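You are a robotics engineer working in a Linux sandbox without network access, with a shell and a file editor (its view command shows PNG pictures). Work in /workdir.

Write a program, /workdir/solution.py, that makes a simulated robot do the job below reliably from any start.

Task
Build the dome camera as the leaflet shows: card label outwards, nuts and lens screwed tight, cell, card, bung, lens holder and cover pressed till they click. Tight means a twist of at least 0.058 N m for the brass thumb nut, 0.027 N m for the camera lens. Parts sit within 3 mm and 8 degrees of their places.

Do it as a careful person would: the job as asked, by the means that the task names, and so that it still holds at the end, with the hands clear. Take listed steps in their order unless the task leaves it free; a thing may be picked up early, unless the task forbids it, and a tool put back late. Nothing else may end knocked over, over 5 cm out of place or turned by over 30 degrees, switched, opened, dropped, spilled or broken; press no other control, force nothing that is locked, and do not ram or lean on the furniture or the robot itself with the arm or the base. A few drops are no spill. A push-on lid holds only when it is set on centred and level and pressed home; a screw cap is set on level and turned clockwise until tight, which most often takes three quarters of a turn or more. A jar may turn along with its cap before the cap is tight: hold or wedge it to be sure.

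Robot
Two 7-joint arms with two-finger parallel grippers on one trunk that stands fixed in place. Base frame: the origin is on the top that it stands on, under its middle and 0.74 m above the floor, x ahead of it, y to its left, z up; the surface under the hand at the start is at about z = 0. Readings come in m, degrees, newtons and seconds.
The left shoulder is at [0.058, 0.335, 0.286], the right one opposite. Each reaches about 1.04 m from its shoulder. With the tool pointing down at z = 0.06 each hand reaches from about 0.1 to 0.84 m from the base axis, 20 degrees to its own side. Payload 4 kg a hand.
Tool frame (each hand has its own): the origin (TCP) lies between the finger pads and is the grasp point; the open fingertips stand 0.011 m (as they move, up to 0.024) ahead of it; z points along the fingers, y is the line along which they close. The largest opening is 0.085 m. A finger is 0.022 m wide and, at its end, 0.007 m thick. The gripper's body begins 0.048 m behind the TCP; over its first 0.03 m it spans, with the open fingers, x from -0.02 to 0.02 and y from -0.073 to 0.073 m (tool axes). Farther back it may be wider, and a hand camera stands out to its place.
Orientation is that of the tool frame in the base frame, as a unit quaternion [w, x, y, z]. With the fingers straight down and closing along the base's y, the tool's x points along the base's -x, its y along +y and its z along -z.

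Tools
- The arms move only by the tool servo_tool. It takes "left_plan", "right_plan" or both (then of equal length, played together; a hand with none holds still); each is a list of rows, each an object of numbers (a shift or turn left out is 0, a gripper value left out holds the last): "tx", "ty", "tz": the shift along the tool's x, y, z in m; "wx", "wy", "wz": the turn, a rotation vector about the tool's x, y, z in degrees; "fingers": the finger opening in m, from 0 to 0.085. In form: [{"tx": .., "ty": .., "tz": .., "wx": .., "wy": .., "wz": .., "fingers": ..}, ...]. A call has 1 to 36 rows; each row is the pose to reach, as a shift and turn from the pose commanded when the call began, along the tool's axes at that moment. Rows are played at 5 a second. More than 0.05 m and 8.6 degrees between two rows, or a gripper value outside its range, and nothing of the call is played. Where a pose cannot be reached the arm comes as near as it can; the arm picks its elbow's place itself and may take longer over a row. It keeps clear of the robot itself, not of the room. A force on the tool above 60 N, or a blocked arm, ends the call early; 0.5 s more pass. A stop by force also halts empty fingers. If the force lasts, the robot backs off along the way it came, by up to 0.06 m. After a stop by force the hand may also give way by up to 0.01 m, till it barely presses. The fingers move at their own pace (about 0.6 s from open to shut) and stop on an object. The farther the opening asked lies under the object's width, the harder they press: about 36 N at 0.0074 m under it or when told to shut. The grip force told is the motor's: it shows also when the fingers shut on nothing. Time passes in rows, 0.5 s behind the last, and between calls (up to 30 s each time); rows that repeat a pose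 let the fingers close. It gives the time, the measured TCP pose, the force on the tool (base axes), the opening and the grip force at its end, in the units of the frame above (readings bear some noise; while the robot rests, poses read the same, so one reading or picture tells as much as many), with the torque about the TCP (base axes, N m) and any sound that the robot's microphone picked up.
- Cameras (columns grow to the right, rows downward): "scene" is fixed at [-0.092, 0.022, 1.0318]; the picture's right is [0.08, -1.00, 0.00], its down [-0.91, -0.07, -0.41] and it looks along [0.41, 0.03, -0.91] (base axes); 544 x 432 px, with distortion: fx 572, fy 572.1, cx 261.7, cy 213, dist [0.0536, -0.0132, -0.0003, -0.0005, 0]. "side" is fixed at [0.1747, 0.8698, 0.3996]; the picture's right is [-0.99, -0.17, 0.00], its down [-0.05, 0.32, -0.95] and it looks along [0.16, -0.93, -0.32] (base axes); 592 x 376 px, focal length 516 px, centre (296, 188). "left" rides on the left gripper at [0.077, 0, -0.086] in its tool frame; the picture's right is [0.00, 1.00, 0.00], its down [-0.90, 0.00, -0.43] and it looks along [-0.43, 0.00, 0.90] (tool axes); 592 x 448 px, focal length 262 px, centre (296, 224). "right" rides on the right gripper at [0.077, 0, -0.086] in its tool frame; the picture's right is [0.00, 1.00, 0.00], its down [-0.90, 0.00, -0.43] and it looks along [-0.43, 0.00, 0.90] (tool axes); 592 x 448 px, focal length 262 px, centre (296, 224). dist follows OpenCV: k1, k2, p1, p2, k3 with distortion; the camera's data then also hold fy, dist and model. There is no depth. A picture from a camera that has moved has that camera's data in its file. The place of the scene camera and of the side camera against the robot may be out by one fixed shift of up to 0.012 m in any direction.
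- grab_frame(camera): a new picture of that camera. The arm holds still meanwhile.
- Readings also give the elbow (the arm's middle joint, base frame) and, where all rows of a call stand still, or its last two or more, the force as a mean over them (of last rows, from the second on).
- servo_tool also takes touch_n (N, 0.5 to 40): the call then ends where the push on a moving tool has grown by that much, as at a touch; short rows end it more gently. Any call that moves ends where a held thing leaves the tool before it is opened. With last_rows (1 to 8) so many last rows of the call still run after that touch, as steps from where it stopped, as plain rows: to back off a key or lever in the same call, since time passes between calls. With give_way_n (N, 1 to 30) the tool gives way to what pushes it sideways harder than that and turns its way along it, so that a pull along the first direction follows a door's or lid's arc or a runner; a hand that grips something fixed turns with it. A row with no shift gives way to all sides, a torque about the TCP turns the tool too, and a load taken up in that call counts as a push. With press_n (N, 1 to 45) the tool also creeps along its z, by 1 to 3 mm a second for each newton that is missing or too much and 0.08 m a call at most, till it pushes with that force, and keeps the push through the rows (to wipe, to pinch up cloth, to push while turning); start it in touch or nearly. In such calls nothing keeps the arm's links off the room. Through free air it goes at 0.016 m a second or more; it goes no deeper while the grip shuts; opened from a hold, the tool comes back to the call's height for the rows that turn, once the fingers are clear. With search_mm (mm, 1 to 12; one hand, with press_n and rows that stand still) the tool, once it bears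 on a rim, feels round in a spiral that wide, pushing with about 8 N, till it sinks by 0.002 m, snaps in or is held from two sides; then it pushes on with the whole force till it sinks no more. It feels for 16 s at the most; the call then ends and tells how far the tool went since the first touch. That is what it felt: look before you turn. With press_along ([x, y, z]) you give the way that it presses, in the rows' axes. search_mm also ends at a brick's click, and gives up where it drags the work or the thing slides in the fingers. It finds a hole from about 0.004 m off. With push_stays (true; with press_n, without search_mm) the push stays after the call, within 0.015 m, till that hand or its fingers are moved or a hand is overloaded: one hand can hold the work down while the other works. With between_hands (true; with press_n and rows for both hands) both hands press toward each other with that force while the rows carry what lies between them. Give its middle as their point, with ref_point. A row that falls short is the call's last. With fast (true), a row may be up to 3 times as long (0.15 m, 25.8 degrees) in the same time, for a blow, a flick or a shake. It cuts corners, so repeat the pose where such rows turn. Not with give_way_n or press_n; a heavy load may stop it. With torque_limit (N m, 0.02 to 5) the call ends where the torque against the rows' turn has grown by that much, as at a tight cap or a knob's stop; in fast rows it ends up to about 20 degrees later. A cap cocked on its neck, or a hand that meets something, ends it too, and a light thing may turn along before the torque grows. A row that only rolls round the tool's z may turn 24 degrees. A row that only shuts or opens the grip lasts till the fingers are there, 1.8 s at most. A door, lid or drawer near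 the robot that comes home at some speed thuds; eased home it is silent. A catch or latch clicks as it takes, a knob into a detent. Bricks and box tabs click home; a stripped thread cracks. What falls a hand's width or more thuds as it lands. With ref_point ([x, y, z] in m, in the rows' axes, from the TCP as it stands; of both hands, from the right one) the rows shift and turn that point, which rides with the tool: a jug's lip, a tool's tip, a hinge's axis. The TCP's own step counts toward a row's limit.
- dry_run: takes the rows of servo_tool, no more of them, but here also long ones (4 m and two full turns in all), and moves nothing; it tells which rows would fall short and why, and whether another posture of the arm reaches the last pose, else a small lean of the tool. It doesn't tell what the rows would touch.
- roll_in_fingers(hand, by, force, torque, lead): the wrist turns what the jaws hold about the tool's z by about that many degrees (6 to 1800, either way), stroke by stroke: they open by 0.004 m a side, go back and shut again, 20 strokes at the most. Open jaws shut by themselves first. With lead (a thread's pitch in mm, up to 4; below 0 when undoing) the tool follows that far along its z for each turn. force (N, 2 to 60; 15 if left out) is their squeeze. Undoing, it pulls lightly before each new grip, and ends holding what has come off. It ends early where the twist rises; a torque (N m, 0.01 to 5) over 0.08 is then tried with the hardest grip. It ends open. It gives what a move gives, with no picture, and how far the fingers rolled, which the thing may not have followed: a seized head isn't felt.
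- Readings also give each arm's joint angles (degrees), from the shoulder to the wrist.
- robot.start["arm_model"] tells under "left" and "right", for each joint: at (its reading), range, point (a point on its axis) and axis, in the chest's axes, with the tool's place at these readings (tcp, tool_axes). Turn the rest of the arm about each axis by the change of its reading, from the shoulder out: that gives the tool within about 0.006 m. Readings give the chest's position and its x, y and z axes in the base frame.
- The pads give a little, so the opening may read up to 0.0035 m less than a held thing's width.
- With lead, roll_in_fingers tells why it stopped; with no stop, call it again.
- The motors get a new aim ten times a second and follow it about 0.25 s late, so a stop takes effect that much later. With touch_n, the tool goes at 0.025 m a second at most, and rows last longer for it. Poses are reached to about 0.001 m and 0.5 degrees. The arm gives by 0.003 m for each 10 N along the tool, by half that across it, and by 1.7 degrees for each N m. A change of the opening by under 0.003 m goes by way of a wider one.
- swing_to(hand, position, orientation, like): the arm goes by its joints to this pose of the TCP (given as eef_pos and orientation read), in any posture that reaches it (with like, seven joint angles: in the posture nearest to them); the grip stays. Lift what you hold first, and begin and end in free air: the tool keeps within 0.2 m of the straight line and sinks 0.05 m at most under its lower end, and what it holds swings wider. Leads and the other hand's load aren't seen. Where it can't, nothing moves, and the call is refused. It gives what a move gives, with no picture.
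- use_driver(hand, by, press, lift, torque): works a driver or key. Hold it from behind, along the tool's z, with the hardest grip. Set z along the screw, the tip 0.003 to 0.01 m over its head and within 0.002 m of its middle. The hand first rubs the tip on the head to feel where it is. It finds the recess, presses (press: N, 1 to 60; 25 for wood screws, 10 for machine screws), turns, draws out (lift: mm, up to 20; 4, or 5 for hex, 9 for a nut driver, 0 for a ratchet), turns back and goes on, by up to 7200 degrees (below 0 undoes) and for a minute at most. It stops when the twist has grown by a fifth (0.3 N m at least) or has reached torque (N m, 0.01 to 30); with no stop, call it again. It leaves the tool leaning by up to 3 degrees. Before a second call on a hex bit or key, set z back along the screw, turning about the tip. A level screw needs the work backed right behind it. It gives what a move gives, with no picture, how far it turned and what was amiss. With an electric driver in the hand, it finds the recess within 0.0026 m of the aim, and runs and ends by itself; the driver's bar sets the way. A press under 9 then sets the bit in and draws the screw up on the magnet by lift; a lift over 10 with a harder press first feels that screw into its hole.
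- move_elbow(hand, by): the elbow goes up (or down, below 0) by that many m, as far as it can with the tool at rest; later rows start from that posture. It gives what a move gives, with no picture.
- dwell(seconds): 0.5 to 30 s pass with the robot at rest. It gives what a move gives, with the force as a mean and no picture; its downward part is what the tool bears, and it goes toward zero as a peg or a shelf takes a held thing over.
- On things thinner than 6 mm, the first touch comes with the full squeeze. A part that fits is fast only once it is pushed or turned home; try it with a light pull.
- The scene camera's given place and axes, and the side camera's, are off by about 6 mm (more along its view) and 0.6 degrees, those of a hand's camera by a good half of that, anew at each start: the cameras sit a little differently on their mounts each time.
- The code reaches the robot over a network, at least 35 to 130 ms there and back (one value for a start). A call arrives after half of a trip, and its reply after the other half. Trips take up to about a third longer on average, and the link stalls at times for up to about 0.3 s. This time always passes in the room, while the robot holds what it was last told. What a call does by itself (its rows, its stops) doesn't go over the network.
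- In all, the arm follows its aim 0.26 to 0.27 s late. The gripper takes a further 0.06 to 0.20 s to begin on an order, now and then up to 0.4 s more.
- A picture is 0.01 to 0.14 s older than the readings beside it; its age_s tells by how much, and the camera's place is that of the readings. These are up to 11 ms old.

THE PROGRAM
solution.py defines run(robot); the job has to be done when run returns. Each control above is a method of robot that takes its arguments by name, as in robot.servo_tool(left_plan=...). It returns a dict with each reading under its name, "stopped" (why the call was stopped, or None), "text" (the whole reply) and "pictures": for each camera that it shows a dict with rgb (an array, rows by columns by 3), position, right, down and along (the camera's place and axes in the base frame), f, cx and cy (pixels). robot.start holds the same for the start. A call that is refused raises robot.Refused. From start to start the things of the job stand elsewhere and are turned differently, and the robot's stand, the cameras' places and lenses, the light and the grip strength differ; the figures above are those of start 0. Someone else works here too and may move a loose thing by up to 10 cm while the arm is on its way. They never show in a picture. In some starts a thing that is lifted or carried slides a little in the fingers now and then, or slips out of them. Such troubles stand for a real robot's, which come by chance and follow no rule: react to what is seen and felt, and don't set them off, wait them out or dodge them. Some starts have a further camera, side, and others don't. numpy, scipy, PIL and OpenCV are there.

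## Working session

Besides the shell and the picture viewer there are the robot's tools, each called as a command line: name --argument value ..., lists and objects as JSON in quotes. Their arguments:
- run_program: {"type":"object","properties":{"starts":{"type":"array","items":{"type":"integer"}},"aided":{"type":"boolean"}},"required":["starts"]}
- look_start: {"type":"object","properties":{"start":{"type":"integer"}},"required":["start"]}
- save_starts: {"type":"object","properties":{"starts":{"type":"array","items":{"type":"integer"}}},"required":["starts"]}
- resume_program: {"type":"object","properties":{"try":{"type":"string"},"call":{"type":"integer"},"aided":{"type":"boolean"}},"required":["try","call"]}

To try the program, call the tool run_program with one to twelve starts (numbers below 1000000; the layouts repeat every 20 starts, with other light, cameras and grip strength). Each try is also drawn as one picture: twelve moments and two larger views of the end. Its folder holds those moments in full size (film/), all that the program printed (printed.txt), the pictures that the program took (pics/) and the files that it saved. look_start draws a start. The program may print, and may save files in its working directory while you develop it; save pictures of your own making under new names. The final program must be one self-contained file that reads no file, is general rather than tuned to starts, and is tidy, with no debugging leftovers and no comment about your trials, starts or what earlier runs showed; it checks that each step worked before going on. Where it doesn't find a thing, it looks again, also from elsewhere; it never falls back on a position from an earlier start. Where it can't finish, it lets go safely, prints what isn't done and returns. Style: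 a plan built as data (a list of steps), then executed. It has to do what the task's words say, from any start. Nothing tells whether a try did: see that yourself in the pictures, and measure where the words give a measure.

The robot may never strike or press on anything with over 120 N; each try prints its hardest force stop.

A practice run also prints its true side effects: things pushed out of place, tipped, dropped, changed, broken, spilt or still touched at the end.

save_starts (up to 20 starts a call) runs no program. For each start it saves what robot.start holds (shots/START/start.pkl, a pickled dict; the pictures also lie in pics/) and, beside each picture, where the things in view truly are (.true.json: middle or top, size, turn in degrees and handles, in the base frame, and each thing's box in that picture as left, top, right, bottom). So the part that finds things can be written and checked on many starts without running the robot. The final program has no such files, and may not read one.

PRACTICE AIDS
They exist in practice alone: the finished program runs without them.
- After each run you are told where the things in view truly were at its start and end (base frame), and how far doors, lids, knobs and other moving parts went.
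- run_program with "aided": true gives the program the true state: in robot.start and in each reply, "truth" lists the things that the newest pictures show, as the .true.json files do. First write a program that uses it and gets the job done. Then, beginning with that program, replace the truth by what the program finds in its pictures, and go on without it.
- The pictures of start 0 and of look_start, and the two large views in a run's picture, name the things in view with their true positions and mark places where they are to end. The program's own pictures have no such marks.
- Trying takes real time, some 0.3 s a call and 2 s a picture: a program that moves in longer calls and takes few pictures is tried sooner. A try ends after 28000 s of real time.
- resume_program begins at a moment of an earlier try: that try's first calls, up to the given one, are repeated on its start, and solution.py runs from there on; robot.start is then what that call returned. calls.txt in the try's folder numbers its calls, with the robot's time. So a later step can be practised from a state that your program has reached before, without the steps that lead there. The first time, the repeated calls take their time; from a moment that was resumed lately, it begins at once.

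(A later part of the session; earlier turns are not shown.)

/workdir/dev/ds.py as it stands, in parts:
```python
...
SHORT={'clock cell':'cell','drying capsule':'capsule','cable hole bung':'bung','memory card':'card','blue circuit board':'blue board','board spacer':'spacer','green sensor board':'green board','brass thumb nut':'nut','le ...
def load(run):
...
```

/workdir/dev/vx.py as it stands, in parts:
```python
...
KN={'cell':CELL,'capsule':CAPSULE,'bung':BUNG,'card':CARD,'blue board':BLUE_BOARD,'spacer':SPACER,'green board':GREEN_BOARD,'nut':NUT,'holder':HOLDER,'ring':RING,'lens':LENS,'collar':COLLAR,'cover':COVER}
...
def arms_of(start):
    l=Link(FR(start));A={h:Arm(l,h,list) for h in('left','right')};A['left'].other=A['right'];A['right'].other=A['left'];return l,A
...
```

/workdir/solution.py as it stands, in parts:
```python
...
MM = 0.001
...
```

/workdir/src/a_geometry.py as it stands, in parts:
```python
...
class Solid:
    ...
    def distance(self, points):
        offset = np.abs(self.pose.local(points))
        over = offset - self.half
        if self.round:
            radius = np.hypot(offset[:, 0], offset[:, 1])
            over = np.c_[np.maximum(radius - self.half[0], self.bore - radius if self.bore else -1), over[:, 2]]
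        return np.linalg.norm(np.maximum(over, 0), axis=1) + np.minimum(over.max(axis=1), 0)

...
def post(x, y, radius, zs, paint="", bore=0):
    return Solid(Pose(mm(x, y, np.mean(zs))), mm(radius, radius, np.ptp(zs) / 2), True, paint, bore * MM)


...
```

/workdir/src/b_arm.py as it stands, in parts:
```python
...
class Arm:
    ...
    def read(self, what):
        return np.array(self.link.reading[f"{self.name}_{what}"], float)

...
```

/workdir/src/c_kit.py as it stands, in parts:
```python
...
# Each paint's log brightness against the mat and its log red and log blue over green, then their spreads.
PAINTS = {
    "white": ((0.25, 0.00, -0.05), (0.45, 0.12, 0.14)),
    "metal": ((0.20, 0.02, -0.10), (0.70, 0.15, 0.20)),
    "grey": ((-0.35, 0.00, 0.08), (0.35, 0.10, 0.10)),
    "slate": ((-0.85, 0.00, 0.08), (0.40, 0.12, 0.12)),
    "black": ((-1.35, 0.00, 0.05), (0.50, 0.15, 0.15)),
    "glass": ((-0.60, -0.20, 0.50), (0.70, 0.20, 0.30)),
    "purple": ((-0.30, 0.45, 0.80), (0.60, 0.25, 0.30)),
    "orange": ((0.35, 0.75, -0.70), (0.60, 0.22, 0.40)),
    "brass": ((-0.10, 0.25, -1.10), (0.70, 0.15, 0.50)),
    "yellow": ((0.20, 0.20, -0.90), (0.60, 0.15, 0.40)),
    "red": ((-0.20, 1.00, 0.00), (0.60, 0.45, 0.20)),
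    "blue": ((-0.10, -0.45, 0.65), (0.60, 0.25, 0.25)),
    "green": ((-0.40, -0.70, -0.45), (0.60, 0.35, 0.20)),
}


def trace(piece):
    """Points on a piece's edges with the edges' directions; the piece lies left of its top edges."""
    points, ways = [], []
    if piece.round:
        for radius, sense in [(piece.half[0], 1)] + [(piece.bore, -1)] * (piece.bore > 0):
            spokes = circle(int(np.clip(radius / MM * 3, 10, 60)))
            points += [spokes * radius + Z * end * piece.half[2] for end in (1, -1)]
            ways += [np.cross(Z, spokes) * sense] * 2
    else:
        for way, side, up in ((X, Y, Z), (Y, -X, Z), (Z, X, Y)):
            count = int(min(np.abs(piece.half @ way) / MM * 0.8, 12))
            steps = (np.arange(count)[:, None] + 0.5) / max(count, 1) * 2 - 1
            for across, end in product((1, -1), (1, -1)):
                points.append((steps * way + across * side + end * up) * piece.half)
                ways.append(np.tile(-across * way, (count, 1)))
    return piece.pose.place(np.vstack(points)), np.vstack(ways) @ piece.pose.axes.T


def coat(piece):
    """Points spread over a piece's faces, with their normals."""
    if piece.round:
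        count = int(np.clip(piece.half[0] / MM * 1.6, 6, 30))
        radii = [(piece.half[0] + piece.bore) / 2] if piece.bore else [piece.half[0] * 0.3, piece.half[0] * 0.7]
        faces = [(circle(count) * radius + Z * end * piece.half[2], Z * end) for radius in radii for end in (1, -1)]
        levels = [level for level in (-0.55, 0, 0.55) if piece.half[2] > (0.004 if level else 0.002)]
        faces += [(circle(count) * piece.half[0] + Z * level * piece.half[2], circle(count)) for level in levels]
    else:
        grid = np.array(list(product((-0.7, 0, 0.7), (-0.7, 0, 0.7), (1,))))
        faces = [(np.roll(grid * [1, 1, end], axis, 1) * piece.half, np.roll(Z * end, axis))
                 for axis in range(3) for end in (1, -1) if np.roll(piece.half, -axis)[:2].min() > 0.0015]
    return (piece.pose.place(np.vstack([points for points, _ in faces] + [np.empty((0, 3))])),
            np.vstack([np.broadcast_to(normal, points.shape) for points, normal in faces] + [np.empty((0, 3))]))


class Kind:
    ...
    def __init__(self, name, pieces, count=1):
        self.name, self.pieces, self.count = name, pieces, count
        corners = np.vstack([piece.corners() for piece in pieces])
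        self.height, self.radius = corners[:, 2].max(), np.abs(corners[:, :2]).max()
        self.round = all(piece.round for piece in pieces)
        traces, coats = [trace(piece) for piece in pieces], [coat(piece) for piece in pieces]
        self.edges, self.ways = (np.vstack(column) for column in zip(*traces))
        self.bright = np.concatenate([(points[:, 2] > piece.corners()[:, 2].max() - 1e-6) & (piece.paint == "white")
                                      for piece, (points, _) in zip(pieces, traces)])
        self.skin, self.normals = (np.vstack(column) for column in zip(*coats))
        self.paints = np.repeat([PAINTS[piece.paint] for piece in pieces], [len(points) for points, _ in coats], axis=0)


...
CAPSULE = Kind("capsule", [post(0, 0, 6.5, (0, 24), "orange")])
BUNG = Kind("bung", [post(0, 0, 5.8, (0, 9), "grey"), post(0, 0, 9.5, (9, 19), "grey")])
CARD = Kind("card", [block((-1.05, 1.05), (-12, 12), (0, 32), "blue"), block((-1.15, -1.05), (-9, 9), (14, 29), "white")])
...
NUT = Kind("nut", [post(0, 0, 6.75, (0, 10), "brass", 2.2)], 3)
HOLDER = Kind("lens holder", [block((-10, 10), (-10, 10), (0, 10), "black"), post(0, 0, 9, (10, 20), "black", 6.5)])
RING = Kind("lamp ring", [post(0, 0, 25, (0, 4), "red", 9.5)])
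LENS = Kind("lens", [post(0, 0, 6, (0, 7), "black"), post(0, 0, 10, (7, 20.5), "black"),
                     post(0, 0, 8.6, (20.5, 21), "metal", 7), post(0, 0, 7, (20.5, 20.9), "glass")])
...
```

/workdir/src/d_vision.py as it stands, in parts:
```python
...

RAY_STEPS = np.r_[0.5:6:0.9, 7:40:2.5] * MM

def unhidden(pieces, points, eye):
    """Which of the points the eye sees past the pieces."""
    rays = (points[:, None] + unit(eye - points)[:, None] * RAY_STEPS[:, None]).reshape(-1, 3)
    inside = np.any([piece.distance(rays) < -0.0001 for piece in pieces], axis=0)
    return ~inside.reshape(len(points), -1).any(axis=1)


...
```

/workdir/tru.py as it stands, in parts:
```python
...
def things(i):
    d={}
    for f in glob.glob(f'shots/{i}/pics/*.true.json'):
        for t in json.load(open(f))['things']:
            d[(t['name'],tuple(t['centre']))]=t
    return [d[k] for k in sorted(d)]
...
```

View /workdir/v/a.png

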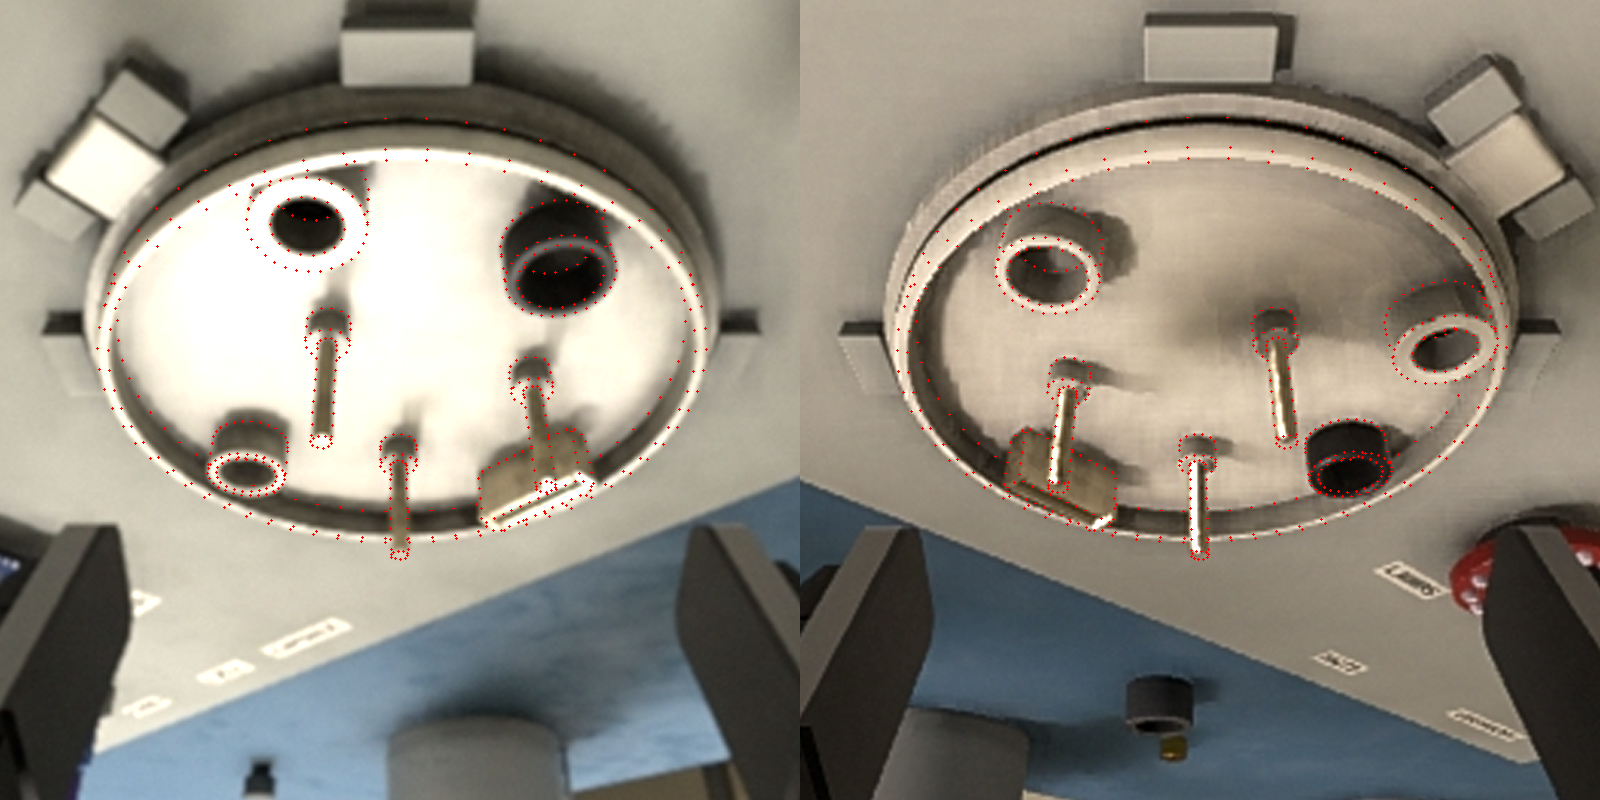

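```bash
cd /workdir && sed -i 's/inside.reshape(len(points), -1)/inside.reshape(-1, len(RAY_STEPS))/' src/d_vision.py && python - <<'E'
s=open('src/c_kit.py').read()
s=s.replace("grid = np.array(list(product((-0.7, 0, 0.7), (-0.7, 0, 0.7), (1,))))","grid = np.array(list(product((-0.6, 0, 0.6), (-0.6, 0, 0.6), (1,))))").replace(".min() > 0.0015]",".min() > 0.001]")
open('src/c_kit.py','w').write(s)
E
cd dev && python t2.py && echo ok
```

```text
nut          23 mean [0.24 0.14 0.77 0.74 0.94] sd [0.64 0.9  0.08 0.11 0.48] min [0.47 0.53]
lens holder  10 mean [0.12 0.09 0.57 0.73 0.33] sd [0.4  0.63 0.06 0.04 0.58] min [0.44 0.67]
collar       7 mean [-0.1  -0.43  0.73  0.83  0.47] sd [0.43 0.26 0.06 0.08 0.36] min [0.64 0.7 ]
lamp ring    10 mean [-0.14  0.05  0.85  0.91 -0.44] sd [0.57 0.31 0.04 0.07 0.43] min [0.79 0.75]
lens         9 mean [0.18 0.15 0.81 0.62 0.5 ] sd [0.46 0.63 0.06 0.08 0.4 ] min [0.71 0.54]
spacer       24 mean [ 0.34 -0.07  0.74  0.93  0.88] sd [0.97 0.79 0.06 0.01 0.84] min [0.62 0.9 ]
cell         8 mean [ 0.05 -0.11  0.76  0.52  0.43] sd [0.52 0.64 0.04 0.03 0.57] min [0.69 0.48]
bung         9 mean [ 0.62 -0.12  0.62  0.91  1.38] sd [1.38 1.03 0.09 0.07 0.83] min [0.49 0.71]
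green board  9 mean [ 0.05 -0.45  0.73  0.4   0.45] sd [0.23 0.2  0.02 0.02 0.2 ] min [0.71 0.36]
card         9 mean [-0.37 -8.24  0.37  0.34  8.06] sd [ 0.24 10.4   0.18  0.13 10.29] min [-0.06  0.13]
blue board   9 mean [ 0.02 -0.45  0.8   0.57  0.45] sd [0.12 0.21 0.02 0.04 0.21] min [0.76 0.52]
capsule      8 mean [-0.2  -0.31  0.81  0.83  0.76] sd [0.67 0.85 0.04 0.09 0.62] min [0.73 0.65]
('black', 'blue board', np.True_) [-0.73 -0.09  0.28] [0.43 0.12 0.18]
('black', 'green board', np.False_) [-0.79 -0.16 -0.13] [0.32 0.08 0.07]
('black', 'green board', np.True_) [-0.7  -0.3  -0.27] [0.45 0.22 0.23]
('black', 'lens', np.False_) [-1.42 -0.   -0.01] [0.32 0.13 0.12]
('black', 'lens', np.True_) [-0.29 -0.04  0.13] [0.53 0.08 0.18]
('black', 'lens holder', np.False_) [-1.27 -0.03  0.02] [0.31 0.07 0.06]
('black', 'lens holder', np.True_) [-0.85  0.01  0.01] [0.58 0.04 0.05]
('blue', 'blue board', np.True_) [-0.02 -0.15  0.4 ] [0.43 0.12 0.19]
('blue', 'card', np.False_) [-0.82 -0.01  0.01] [0.4  0.05 0.12]
('blue', 'card', np.True_) [-0.21 -0.12  0.28] [0.27 0.08 0.14]
('brass', 'nut', np.False_) [-0.74  0.13 -0.6 ] [0.3  0.12 0.3 ]
('brass', 'nut', np.True_) [ 0.08  0.24 -0.83] [0.35 0.07 0.17]
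('glass', 'lens', np.True_) [-0.61 -0.08  0.3 ] [0.27 0.07 0.13]
('green', 'green board', np.True_) [ 0.06 -0.25 -0.15] [0.26 0.29 0.36]
('grey', 'bung', np.False_) [-0.95 -0.02  0.03] [0.24 0.04 0.06]
('grey', 'bung', np.True_) [-0.2  -0.01  0.05] [0.18 0.01 0.01]
('metal', 'cell', np.True_) [-0.19  0.08 -0.11] [0.27 0.02 0.06]
('metal', 'lens', np.True_) [-0.09  0.    0.04] [0.38 0.03 0.05]
('orange', 'capsule', np.False_) [-0.44  0.53 -0.42] [0.23 0.07 0.16]
('orange', 'capsule', np.True_) [ 0.46  0.59 -0.57] [0.15 0.07 0.25]
('purple', 'cell', np.False_) [-0.61  0.24  0.46] [0.27 0.07 0.14]
('purple', 'cell', np.True_) [-0.2   0.08 -0.07] [0.25 0.03 0.13]
('red', 'lamp ring', np.True_) [-0.03  0.91 -0.04] [0.14 0.26 0.07]
('slate', 'blue board', np.True_) [-0.7  -0.    0.06] [0.13 0.03 0.06]
('slate', 'collar', np.False_) [-1.14 -0.01  0.01] [0.22 0.04 0.04]
('slate', 'collar', np.True_) [-0.4  -0.01  0.05] [0.13 0.01 0.01]
('white', 'green board', np.False_) [ 0.08 -0.08 -0.06] [0.09 0.04 0.03]
('white', 'green board', np.True_) [0.49 0.01 0.01] [0.12 0.02 0.02]
('white', 'spacer', np.False_) [-0.5   0.03 -0.09] [0.27 0.02 0.03]
('white', 'spacer', np.True_) [ 0.35  0.03 -0.05] [0.08 0.01 0.02]
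('yellow', 'blue board', np.False_) [-1.    0.18 -0.67] [0.31 0.06 0.39]
('yellow', 'blue board', np.True_) [ 0.33  0.16 -0.7 ] [0.03 0.01 0.06]
ok
```

View /workdir/v/a.png

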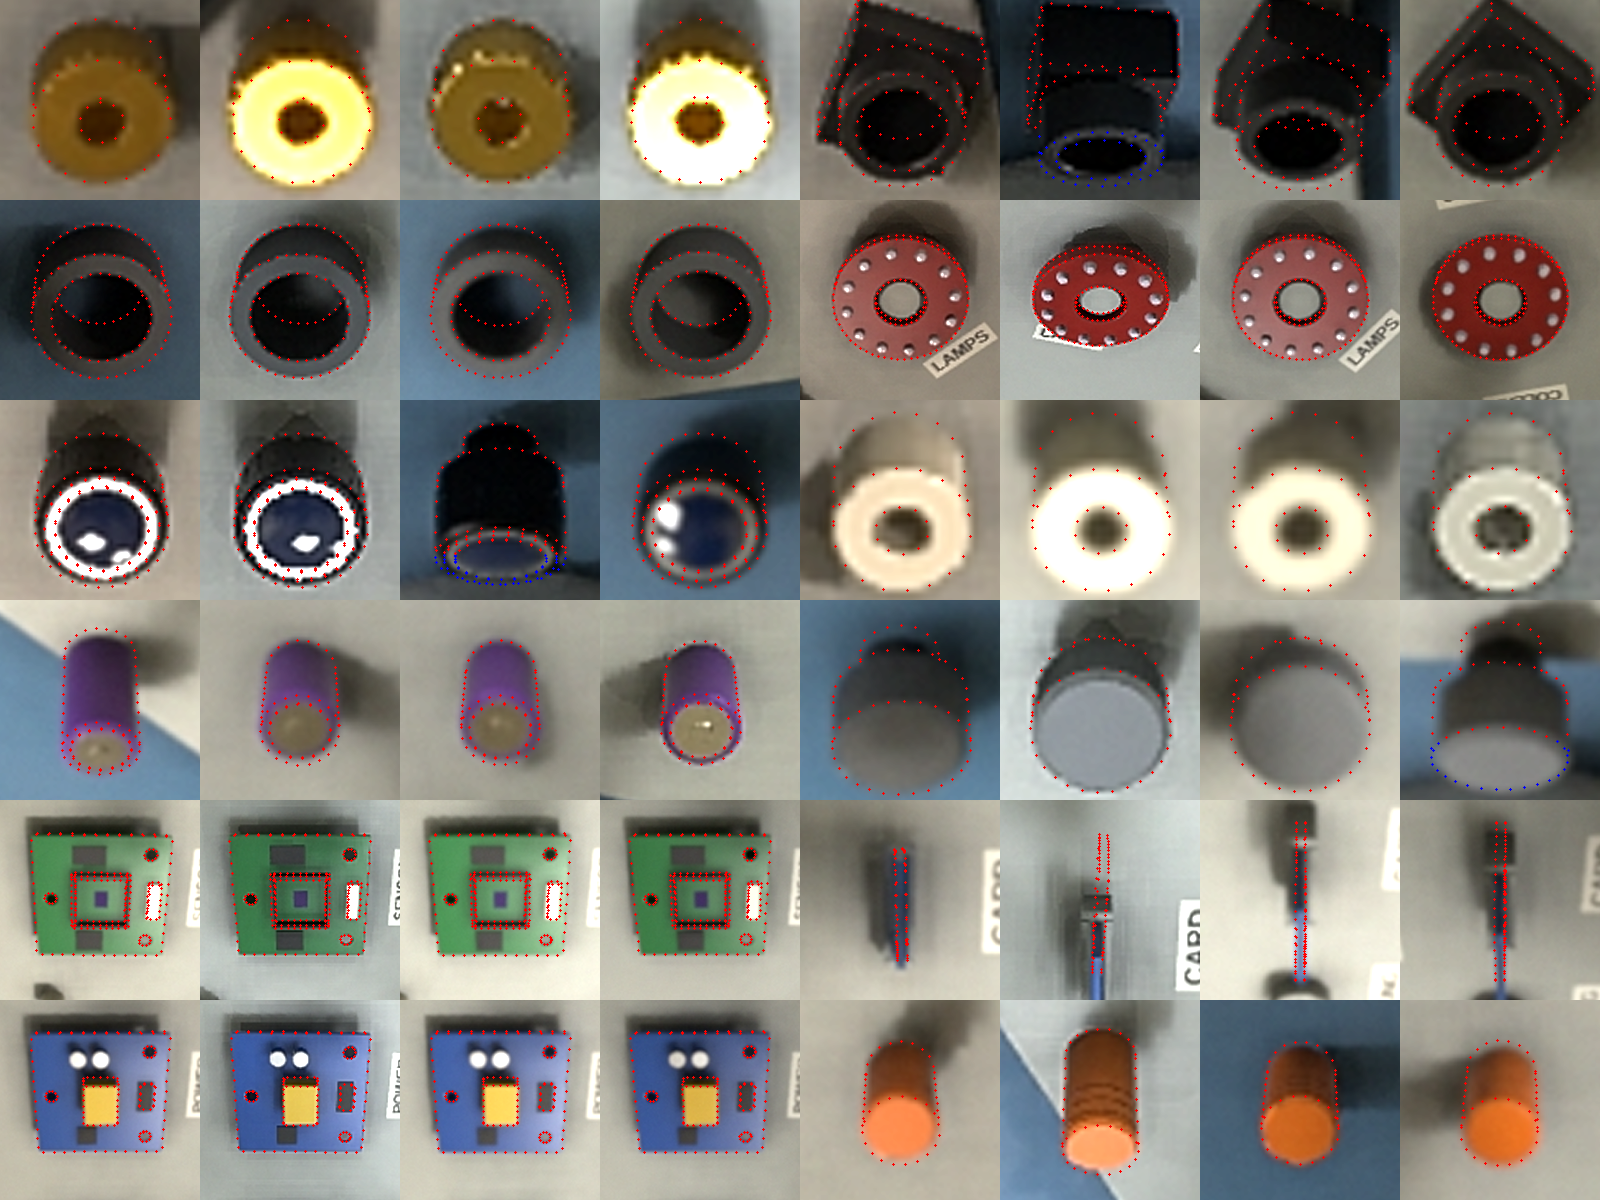

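```bash
cd /workdir && python - <<'E'
s=open('src/c_kit.py').read()
old=s[s.index('PAINTS = {'):s.index('def trace')]
new='''PAINTS = {
    "white": ((0.30, 0.03, -0.06), (0.35, 0.06, 0.08)),
    "metal": ((0.00, 0.04, -0.04), (0.55, 0.09, 0.13)),
    "grey": ((-0.25, -0.01, 0.05), (0.28, 0.05, 0.06)),
    "slate": ((-0.47, -0.01, 0.04), (0.28, 0.06, 0.07)),
    "black": ((-0.80, 0.00, 0.02), (0.42, 0.10, 0.10)),
    "glass": ((-0.55, -0.08, 0.30), (0.45, 0.10, 0.16)),
    "purple": ((0.00, 0.24, 0.46), (0.40, 0.11, 0.17)),
    "orange": ((0.30, 0.56, -0.50), (0.35, 0.11, 0.25)),
    "brass": ((0.00, 0.20, -0.75), (0.50, 0.11, 0.27)),
    "yellow": ((0.15, 0.16, -0.70), (0.45, 0.10, 0.25)),
    "red": ((-0.05, 0.90, -0.04), (0.35, 0.32, 0.12)),
    "blue": ((0.00, -0.18, 0.42), (0.40, 0.14, 0.20)),
    "green": ((-0.10, -0.45, -0.35), (0.40, 0.22, 0.20)),
}


'''
s=s.replace(old,new)
s=s.replace('''        self.skin, self.normals = (np.vstack(column) for column in zip(*coats))
''','''        self.skin, self.normals = (np.vstack(column) for column in zip(*coats))
''')
s=s.replace('post(0, 0, 9, (10, 20), "black", 6.5)','post(0, 0, 8.6, (10, 20), "black", 6.3)')
s=s.replace('[post(0, 0, 5.8, (0, 9), "grey"), post(0, 0, 9.5, (9, 19), "grey")]','[post(0, 0, 5.6, (0, 9), "grey"), post(0, 0, 9.3, (9, 19), "grey")]')
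s=s.replace('post(0, 0, 6, (0, 7), "black"), post(0, 0, 10, (7, 20.5), "black")','post(0, 0, 5.8, (0, 7), "black"), post(0, 0, 9.9, (7, 20.5), "black")')
open('src/c_kit.py','w').write(s)
s=open('src/d_vision.py').read()
s=s.replace('RAY_STEPS = np.r_[0.5:6:0.9, 7:40:2.5] * MM','RAY_STEPS = np.r_[0.2, 0.6:6:0.9, 7:40:2.5] * MM').replace('piece.distance(rays) < -0.0001','piece.distance(rays) < -0.00005')
open('src/d_vision.py','w').write(s)
E
cat > dev/t3.py <<'E'
from vx import *
sys.path.insert(0,'/workdir');os.chdir('/workdir');from tru import things
s=pickle.load(open('shots/0/start.pkl','rb'));l,A=arms_of(s)
for i in range(20):
    T=things(i);ring=[t for t in T if t['name'].startswith('night')][0]['centre'];b=np.array([ring[0]-.01,ring[1]+.135,0]);bad=[]
    for t in T:
        c=np.array(t['centre'])
        if SHORT.get(t['name']) not in KN: continue
        ds_=[np.hypot(*(c-a.shoulder)[:2]) for a in A.values()]
        if min(ds_)<0.245 or np.hypot(c[0],c[1])<0.15 or t['tilt']: bad.append((SHORT[t['name']],c[:2].tolist(),round(min(ds_),2),t['tilt']))
    print(i,len(T),b[:2].round(2),' '.join('%s%s d%.2f t%d;'%x for x in bad))
E
cd dev; python t3.py
```

```text
0 16 [0.32 0.03] nut[0.091, -0.207] d0.13 t0; lens[0.153, -0.317] d0.09 t0; collar[0.128, 0.046] d0.29 t0; holder[0.262, -0.342] d0.20 t0; card[0.255, 0.28] d0.20 t0;
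1 16 [ 0.27 -0.02] spacer[0.102, 0.202] d0.13 t0; nut[0.1, -0.106] d0.23 t0; nut[0.129, 0.068] d0.27 t0; nut[0.276, -0.341] d0.22 t0; cell[0.184, 0.348] d0.13 t0; capsule[0.241, 0.327] d0.18 t0; green board[0.285, 0.245] d0.24 t0; holder[0.119, -0.148] d0.19 t0; card[0.205, 0.23] d0.18 t0;
2 16 [ 0.32 -0.02] spacer[0.178, 0.178] d0.19 t0; spacer[0.258, 0.335] d0.20 t0; nut[0.139, -0.195] d0.16 t0; cell[0.145, 0.211] d0.15 t0; holder[0.234, -0.438] d0.20 t0; card[0.255, 0.23] d0.22 t0;
3 16 [ 0.27 -0.12] spacer[0.091, 0.016] d0.32 t0; spacer[0.101, 0.115] d0.22 t0; nut[0.067, -0.107] d0.22 t0; nut[0.127, -0.16] d0.18 t0; bung[0.096, -0.066] d0.27 t0; capsule[0.107, 0.205] d0.13 t0; ring[0.28, -0.255] d0.23 t0;
4 16 [ 0.32 -0.07] spacer[0.057, 0.216] d0.11 t0; nut[0.13, -0.226] d0.13 t0; nut[0.166, -0.253] d0.13 t0; bung[0.107, 0.065] d0.27 t0; cell[0.218, 0.278] d0.17 t0;
5 16 [0.32 0.03] spacer[0.289, 0.39] d0.24 t0; lens[0.245, -0.31] d0.19 t0; holder[0.12, -0.043] d0.29 t0; card[0.255, 0.28] d0.20 t0;
6 16 [ 0.27 -0.12] spacer[0.463, 0.1] d0.46 t90; nut[0.468, -0.431] d0.42 t90; cell[0.047, 0.117] d0.21 t0; capsule[0.254, 0.245] d0.21 t0; holder[0.021, -0.406] d0.09 t0; ring[0.28, -0.255] d0.23 t0;
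7 16 [ 0.32 -0.02] spacer[0.102, 0.15] d0.18 t0; spacer[0.132, 0.258] d0.10 t0; nut[0.114, -0.281] d0.07 t0; nut[0.164, -0.237] d0.14 t0; nut[0.289, -0.411] d0.24 t90; holder[0.164, -0.327] d0.10 t0; card[0.255, 0.23] d0.22 t0;
8 16 [0.32 0.03] spacer[0.131, 0.068] d0.27 t0; spacer[0.162, 0.134] d0.22 t0; nut[0.134, -0.159] d0.19 t0; collar[0.141, -0.246] d0.12 t0; card[0.255, 0.28] d0.20 t0;
9 16 [ 0.32 -0.02] nut[0.221, -0.361] d0.16 t0; lens[0.28, -0.392] d0.23 t0; cell[0.104, 0.249] d0.09 t0; holder[0.127, 0.042] d0.30 t0; card[0.255, 0.23] d0.22 t0;
10 16 [ 0.27 -0.02] spacer[0.094, 0.23] d0.11 t0; nut[0.273, -0.443] d0.24 t0; nut[0.466, -0.207] d0.42 t90; bung[0.159, 0.336] d0.10 t0; lens[0.115, 0.025] d0.31 t0; green board[0.285, 0.245] d0.24 t0; card[0.205, 0.23] d0.18 t0;
11 16 [ 0.32 -0.07] nut[0.152, -0.282] d0.10 t0; bung[0.265, 0.284] d0.21 t0; cell[0.135, -0.177] d0.17 t0; capsule[0.129, 0.283] d0.08 t0; holder[0.053, -0.241] d0.09 t0;
12 16 [ 0.32 -0.02] spacer[0.267, 0.353] d0.21 t0; nut[0.17, -0.236] d0.14 t0; nut[0.275, -0.444] d0.24 t0; collar[0.199, 0.013] d0.35 t30; holder[0.156, -0.194] d0.17 t0; card[0.255, 0.23] d0.22 t0;
13 16 [0.32 0.13] nut[0.085, -0.096] d0.24 t0; bung[0.112, 0.444] d0.13 t0; cell[0.211, 0.477] d0.21 t0; collar[0.139, -0.033] d0.31 t0; card[0.255, 0.38] d0.20 t0;
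14 16 [0.32 0.13] spacer[0.112, 0.258] d0.09 t0; nut[0.115, -0.095] d0.24 t0; nut[0.116, -0.21] d0.13 t0; bung[0.145, 0.3] d0.09 t0; cell[0.141, 0.133] d0.21 t0; collar[0.125, 0.004] d0.33 t0; holder[0.179, -0.277] d0.13 t0; card[0.255, 0.38] d0.20 t0;
15 16 [ 0.32 -0.07] nut[0.043, -0.237] d0.09 t0; nut[0.127, -0.107] d0.23 t0; bung[0.095, 0.077] d0.26 t0; lens[0.147, -0.2] d0.16 t0; capsule[0.238, 0.27] d0.19 t0;
16 16 [ 0.32 -0.17] nut[0.17, -0.51] d0.21 t0; bung[0.092, 0.09] d0.24 t0; lens[0.163, -0.161] d0.20 t180; capsule[0.055, -0.065] d0.27 t0;
17 16 [ 0.27 -0.02] spacer[0.24, 0.311] d0.18 t0; spacer[0.465, 0.207] d0.42 t90; nut[0.123, -0.176] d0.17 t0; capsule[0.162, 0.372] d0.11 t90; green board[0.285, 0.245] d0.24 t0; card[0.205, 0.23] d0.18 t0;
18 16 [ 0.27 -0.12] nut[0.177, -0.119] d0.24 t0; cell[0.265, 0.208] d0.24 t0; capsule[0.076, 0.032] d0.30 t0; collar[0.1, -0.116] d0.22 t0; holder[0.203, -0.451] d0.19 t0; ring[0.28, -0.255] d0.23 t0;
19 16 [ 0.32 -0.02] lens[0.112, -0.092] d0.24 t0; cell[0.294, 0.336] d0.23 t0; collar[0.195, -0.064] d0.30 t21; card[0.255, 0.23] d0.22 t0;
```

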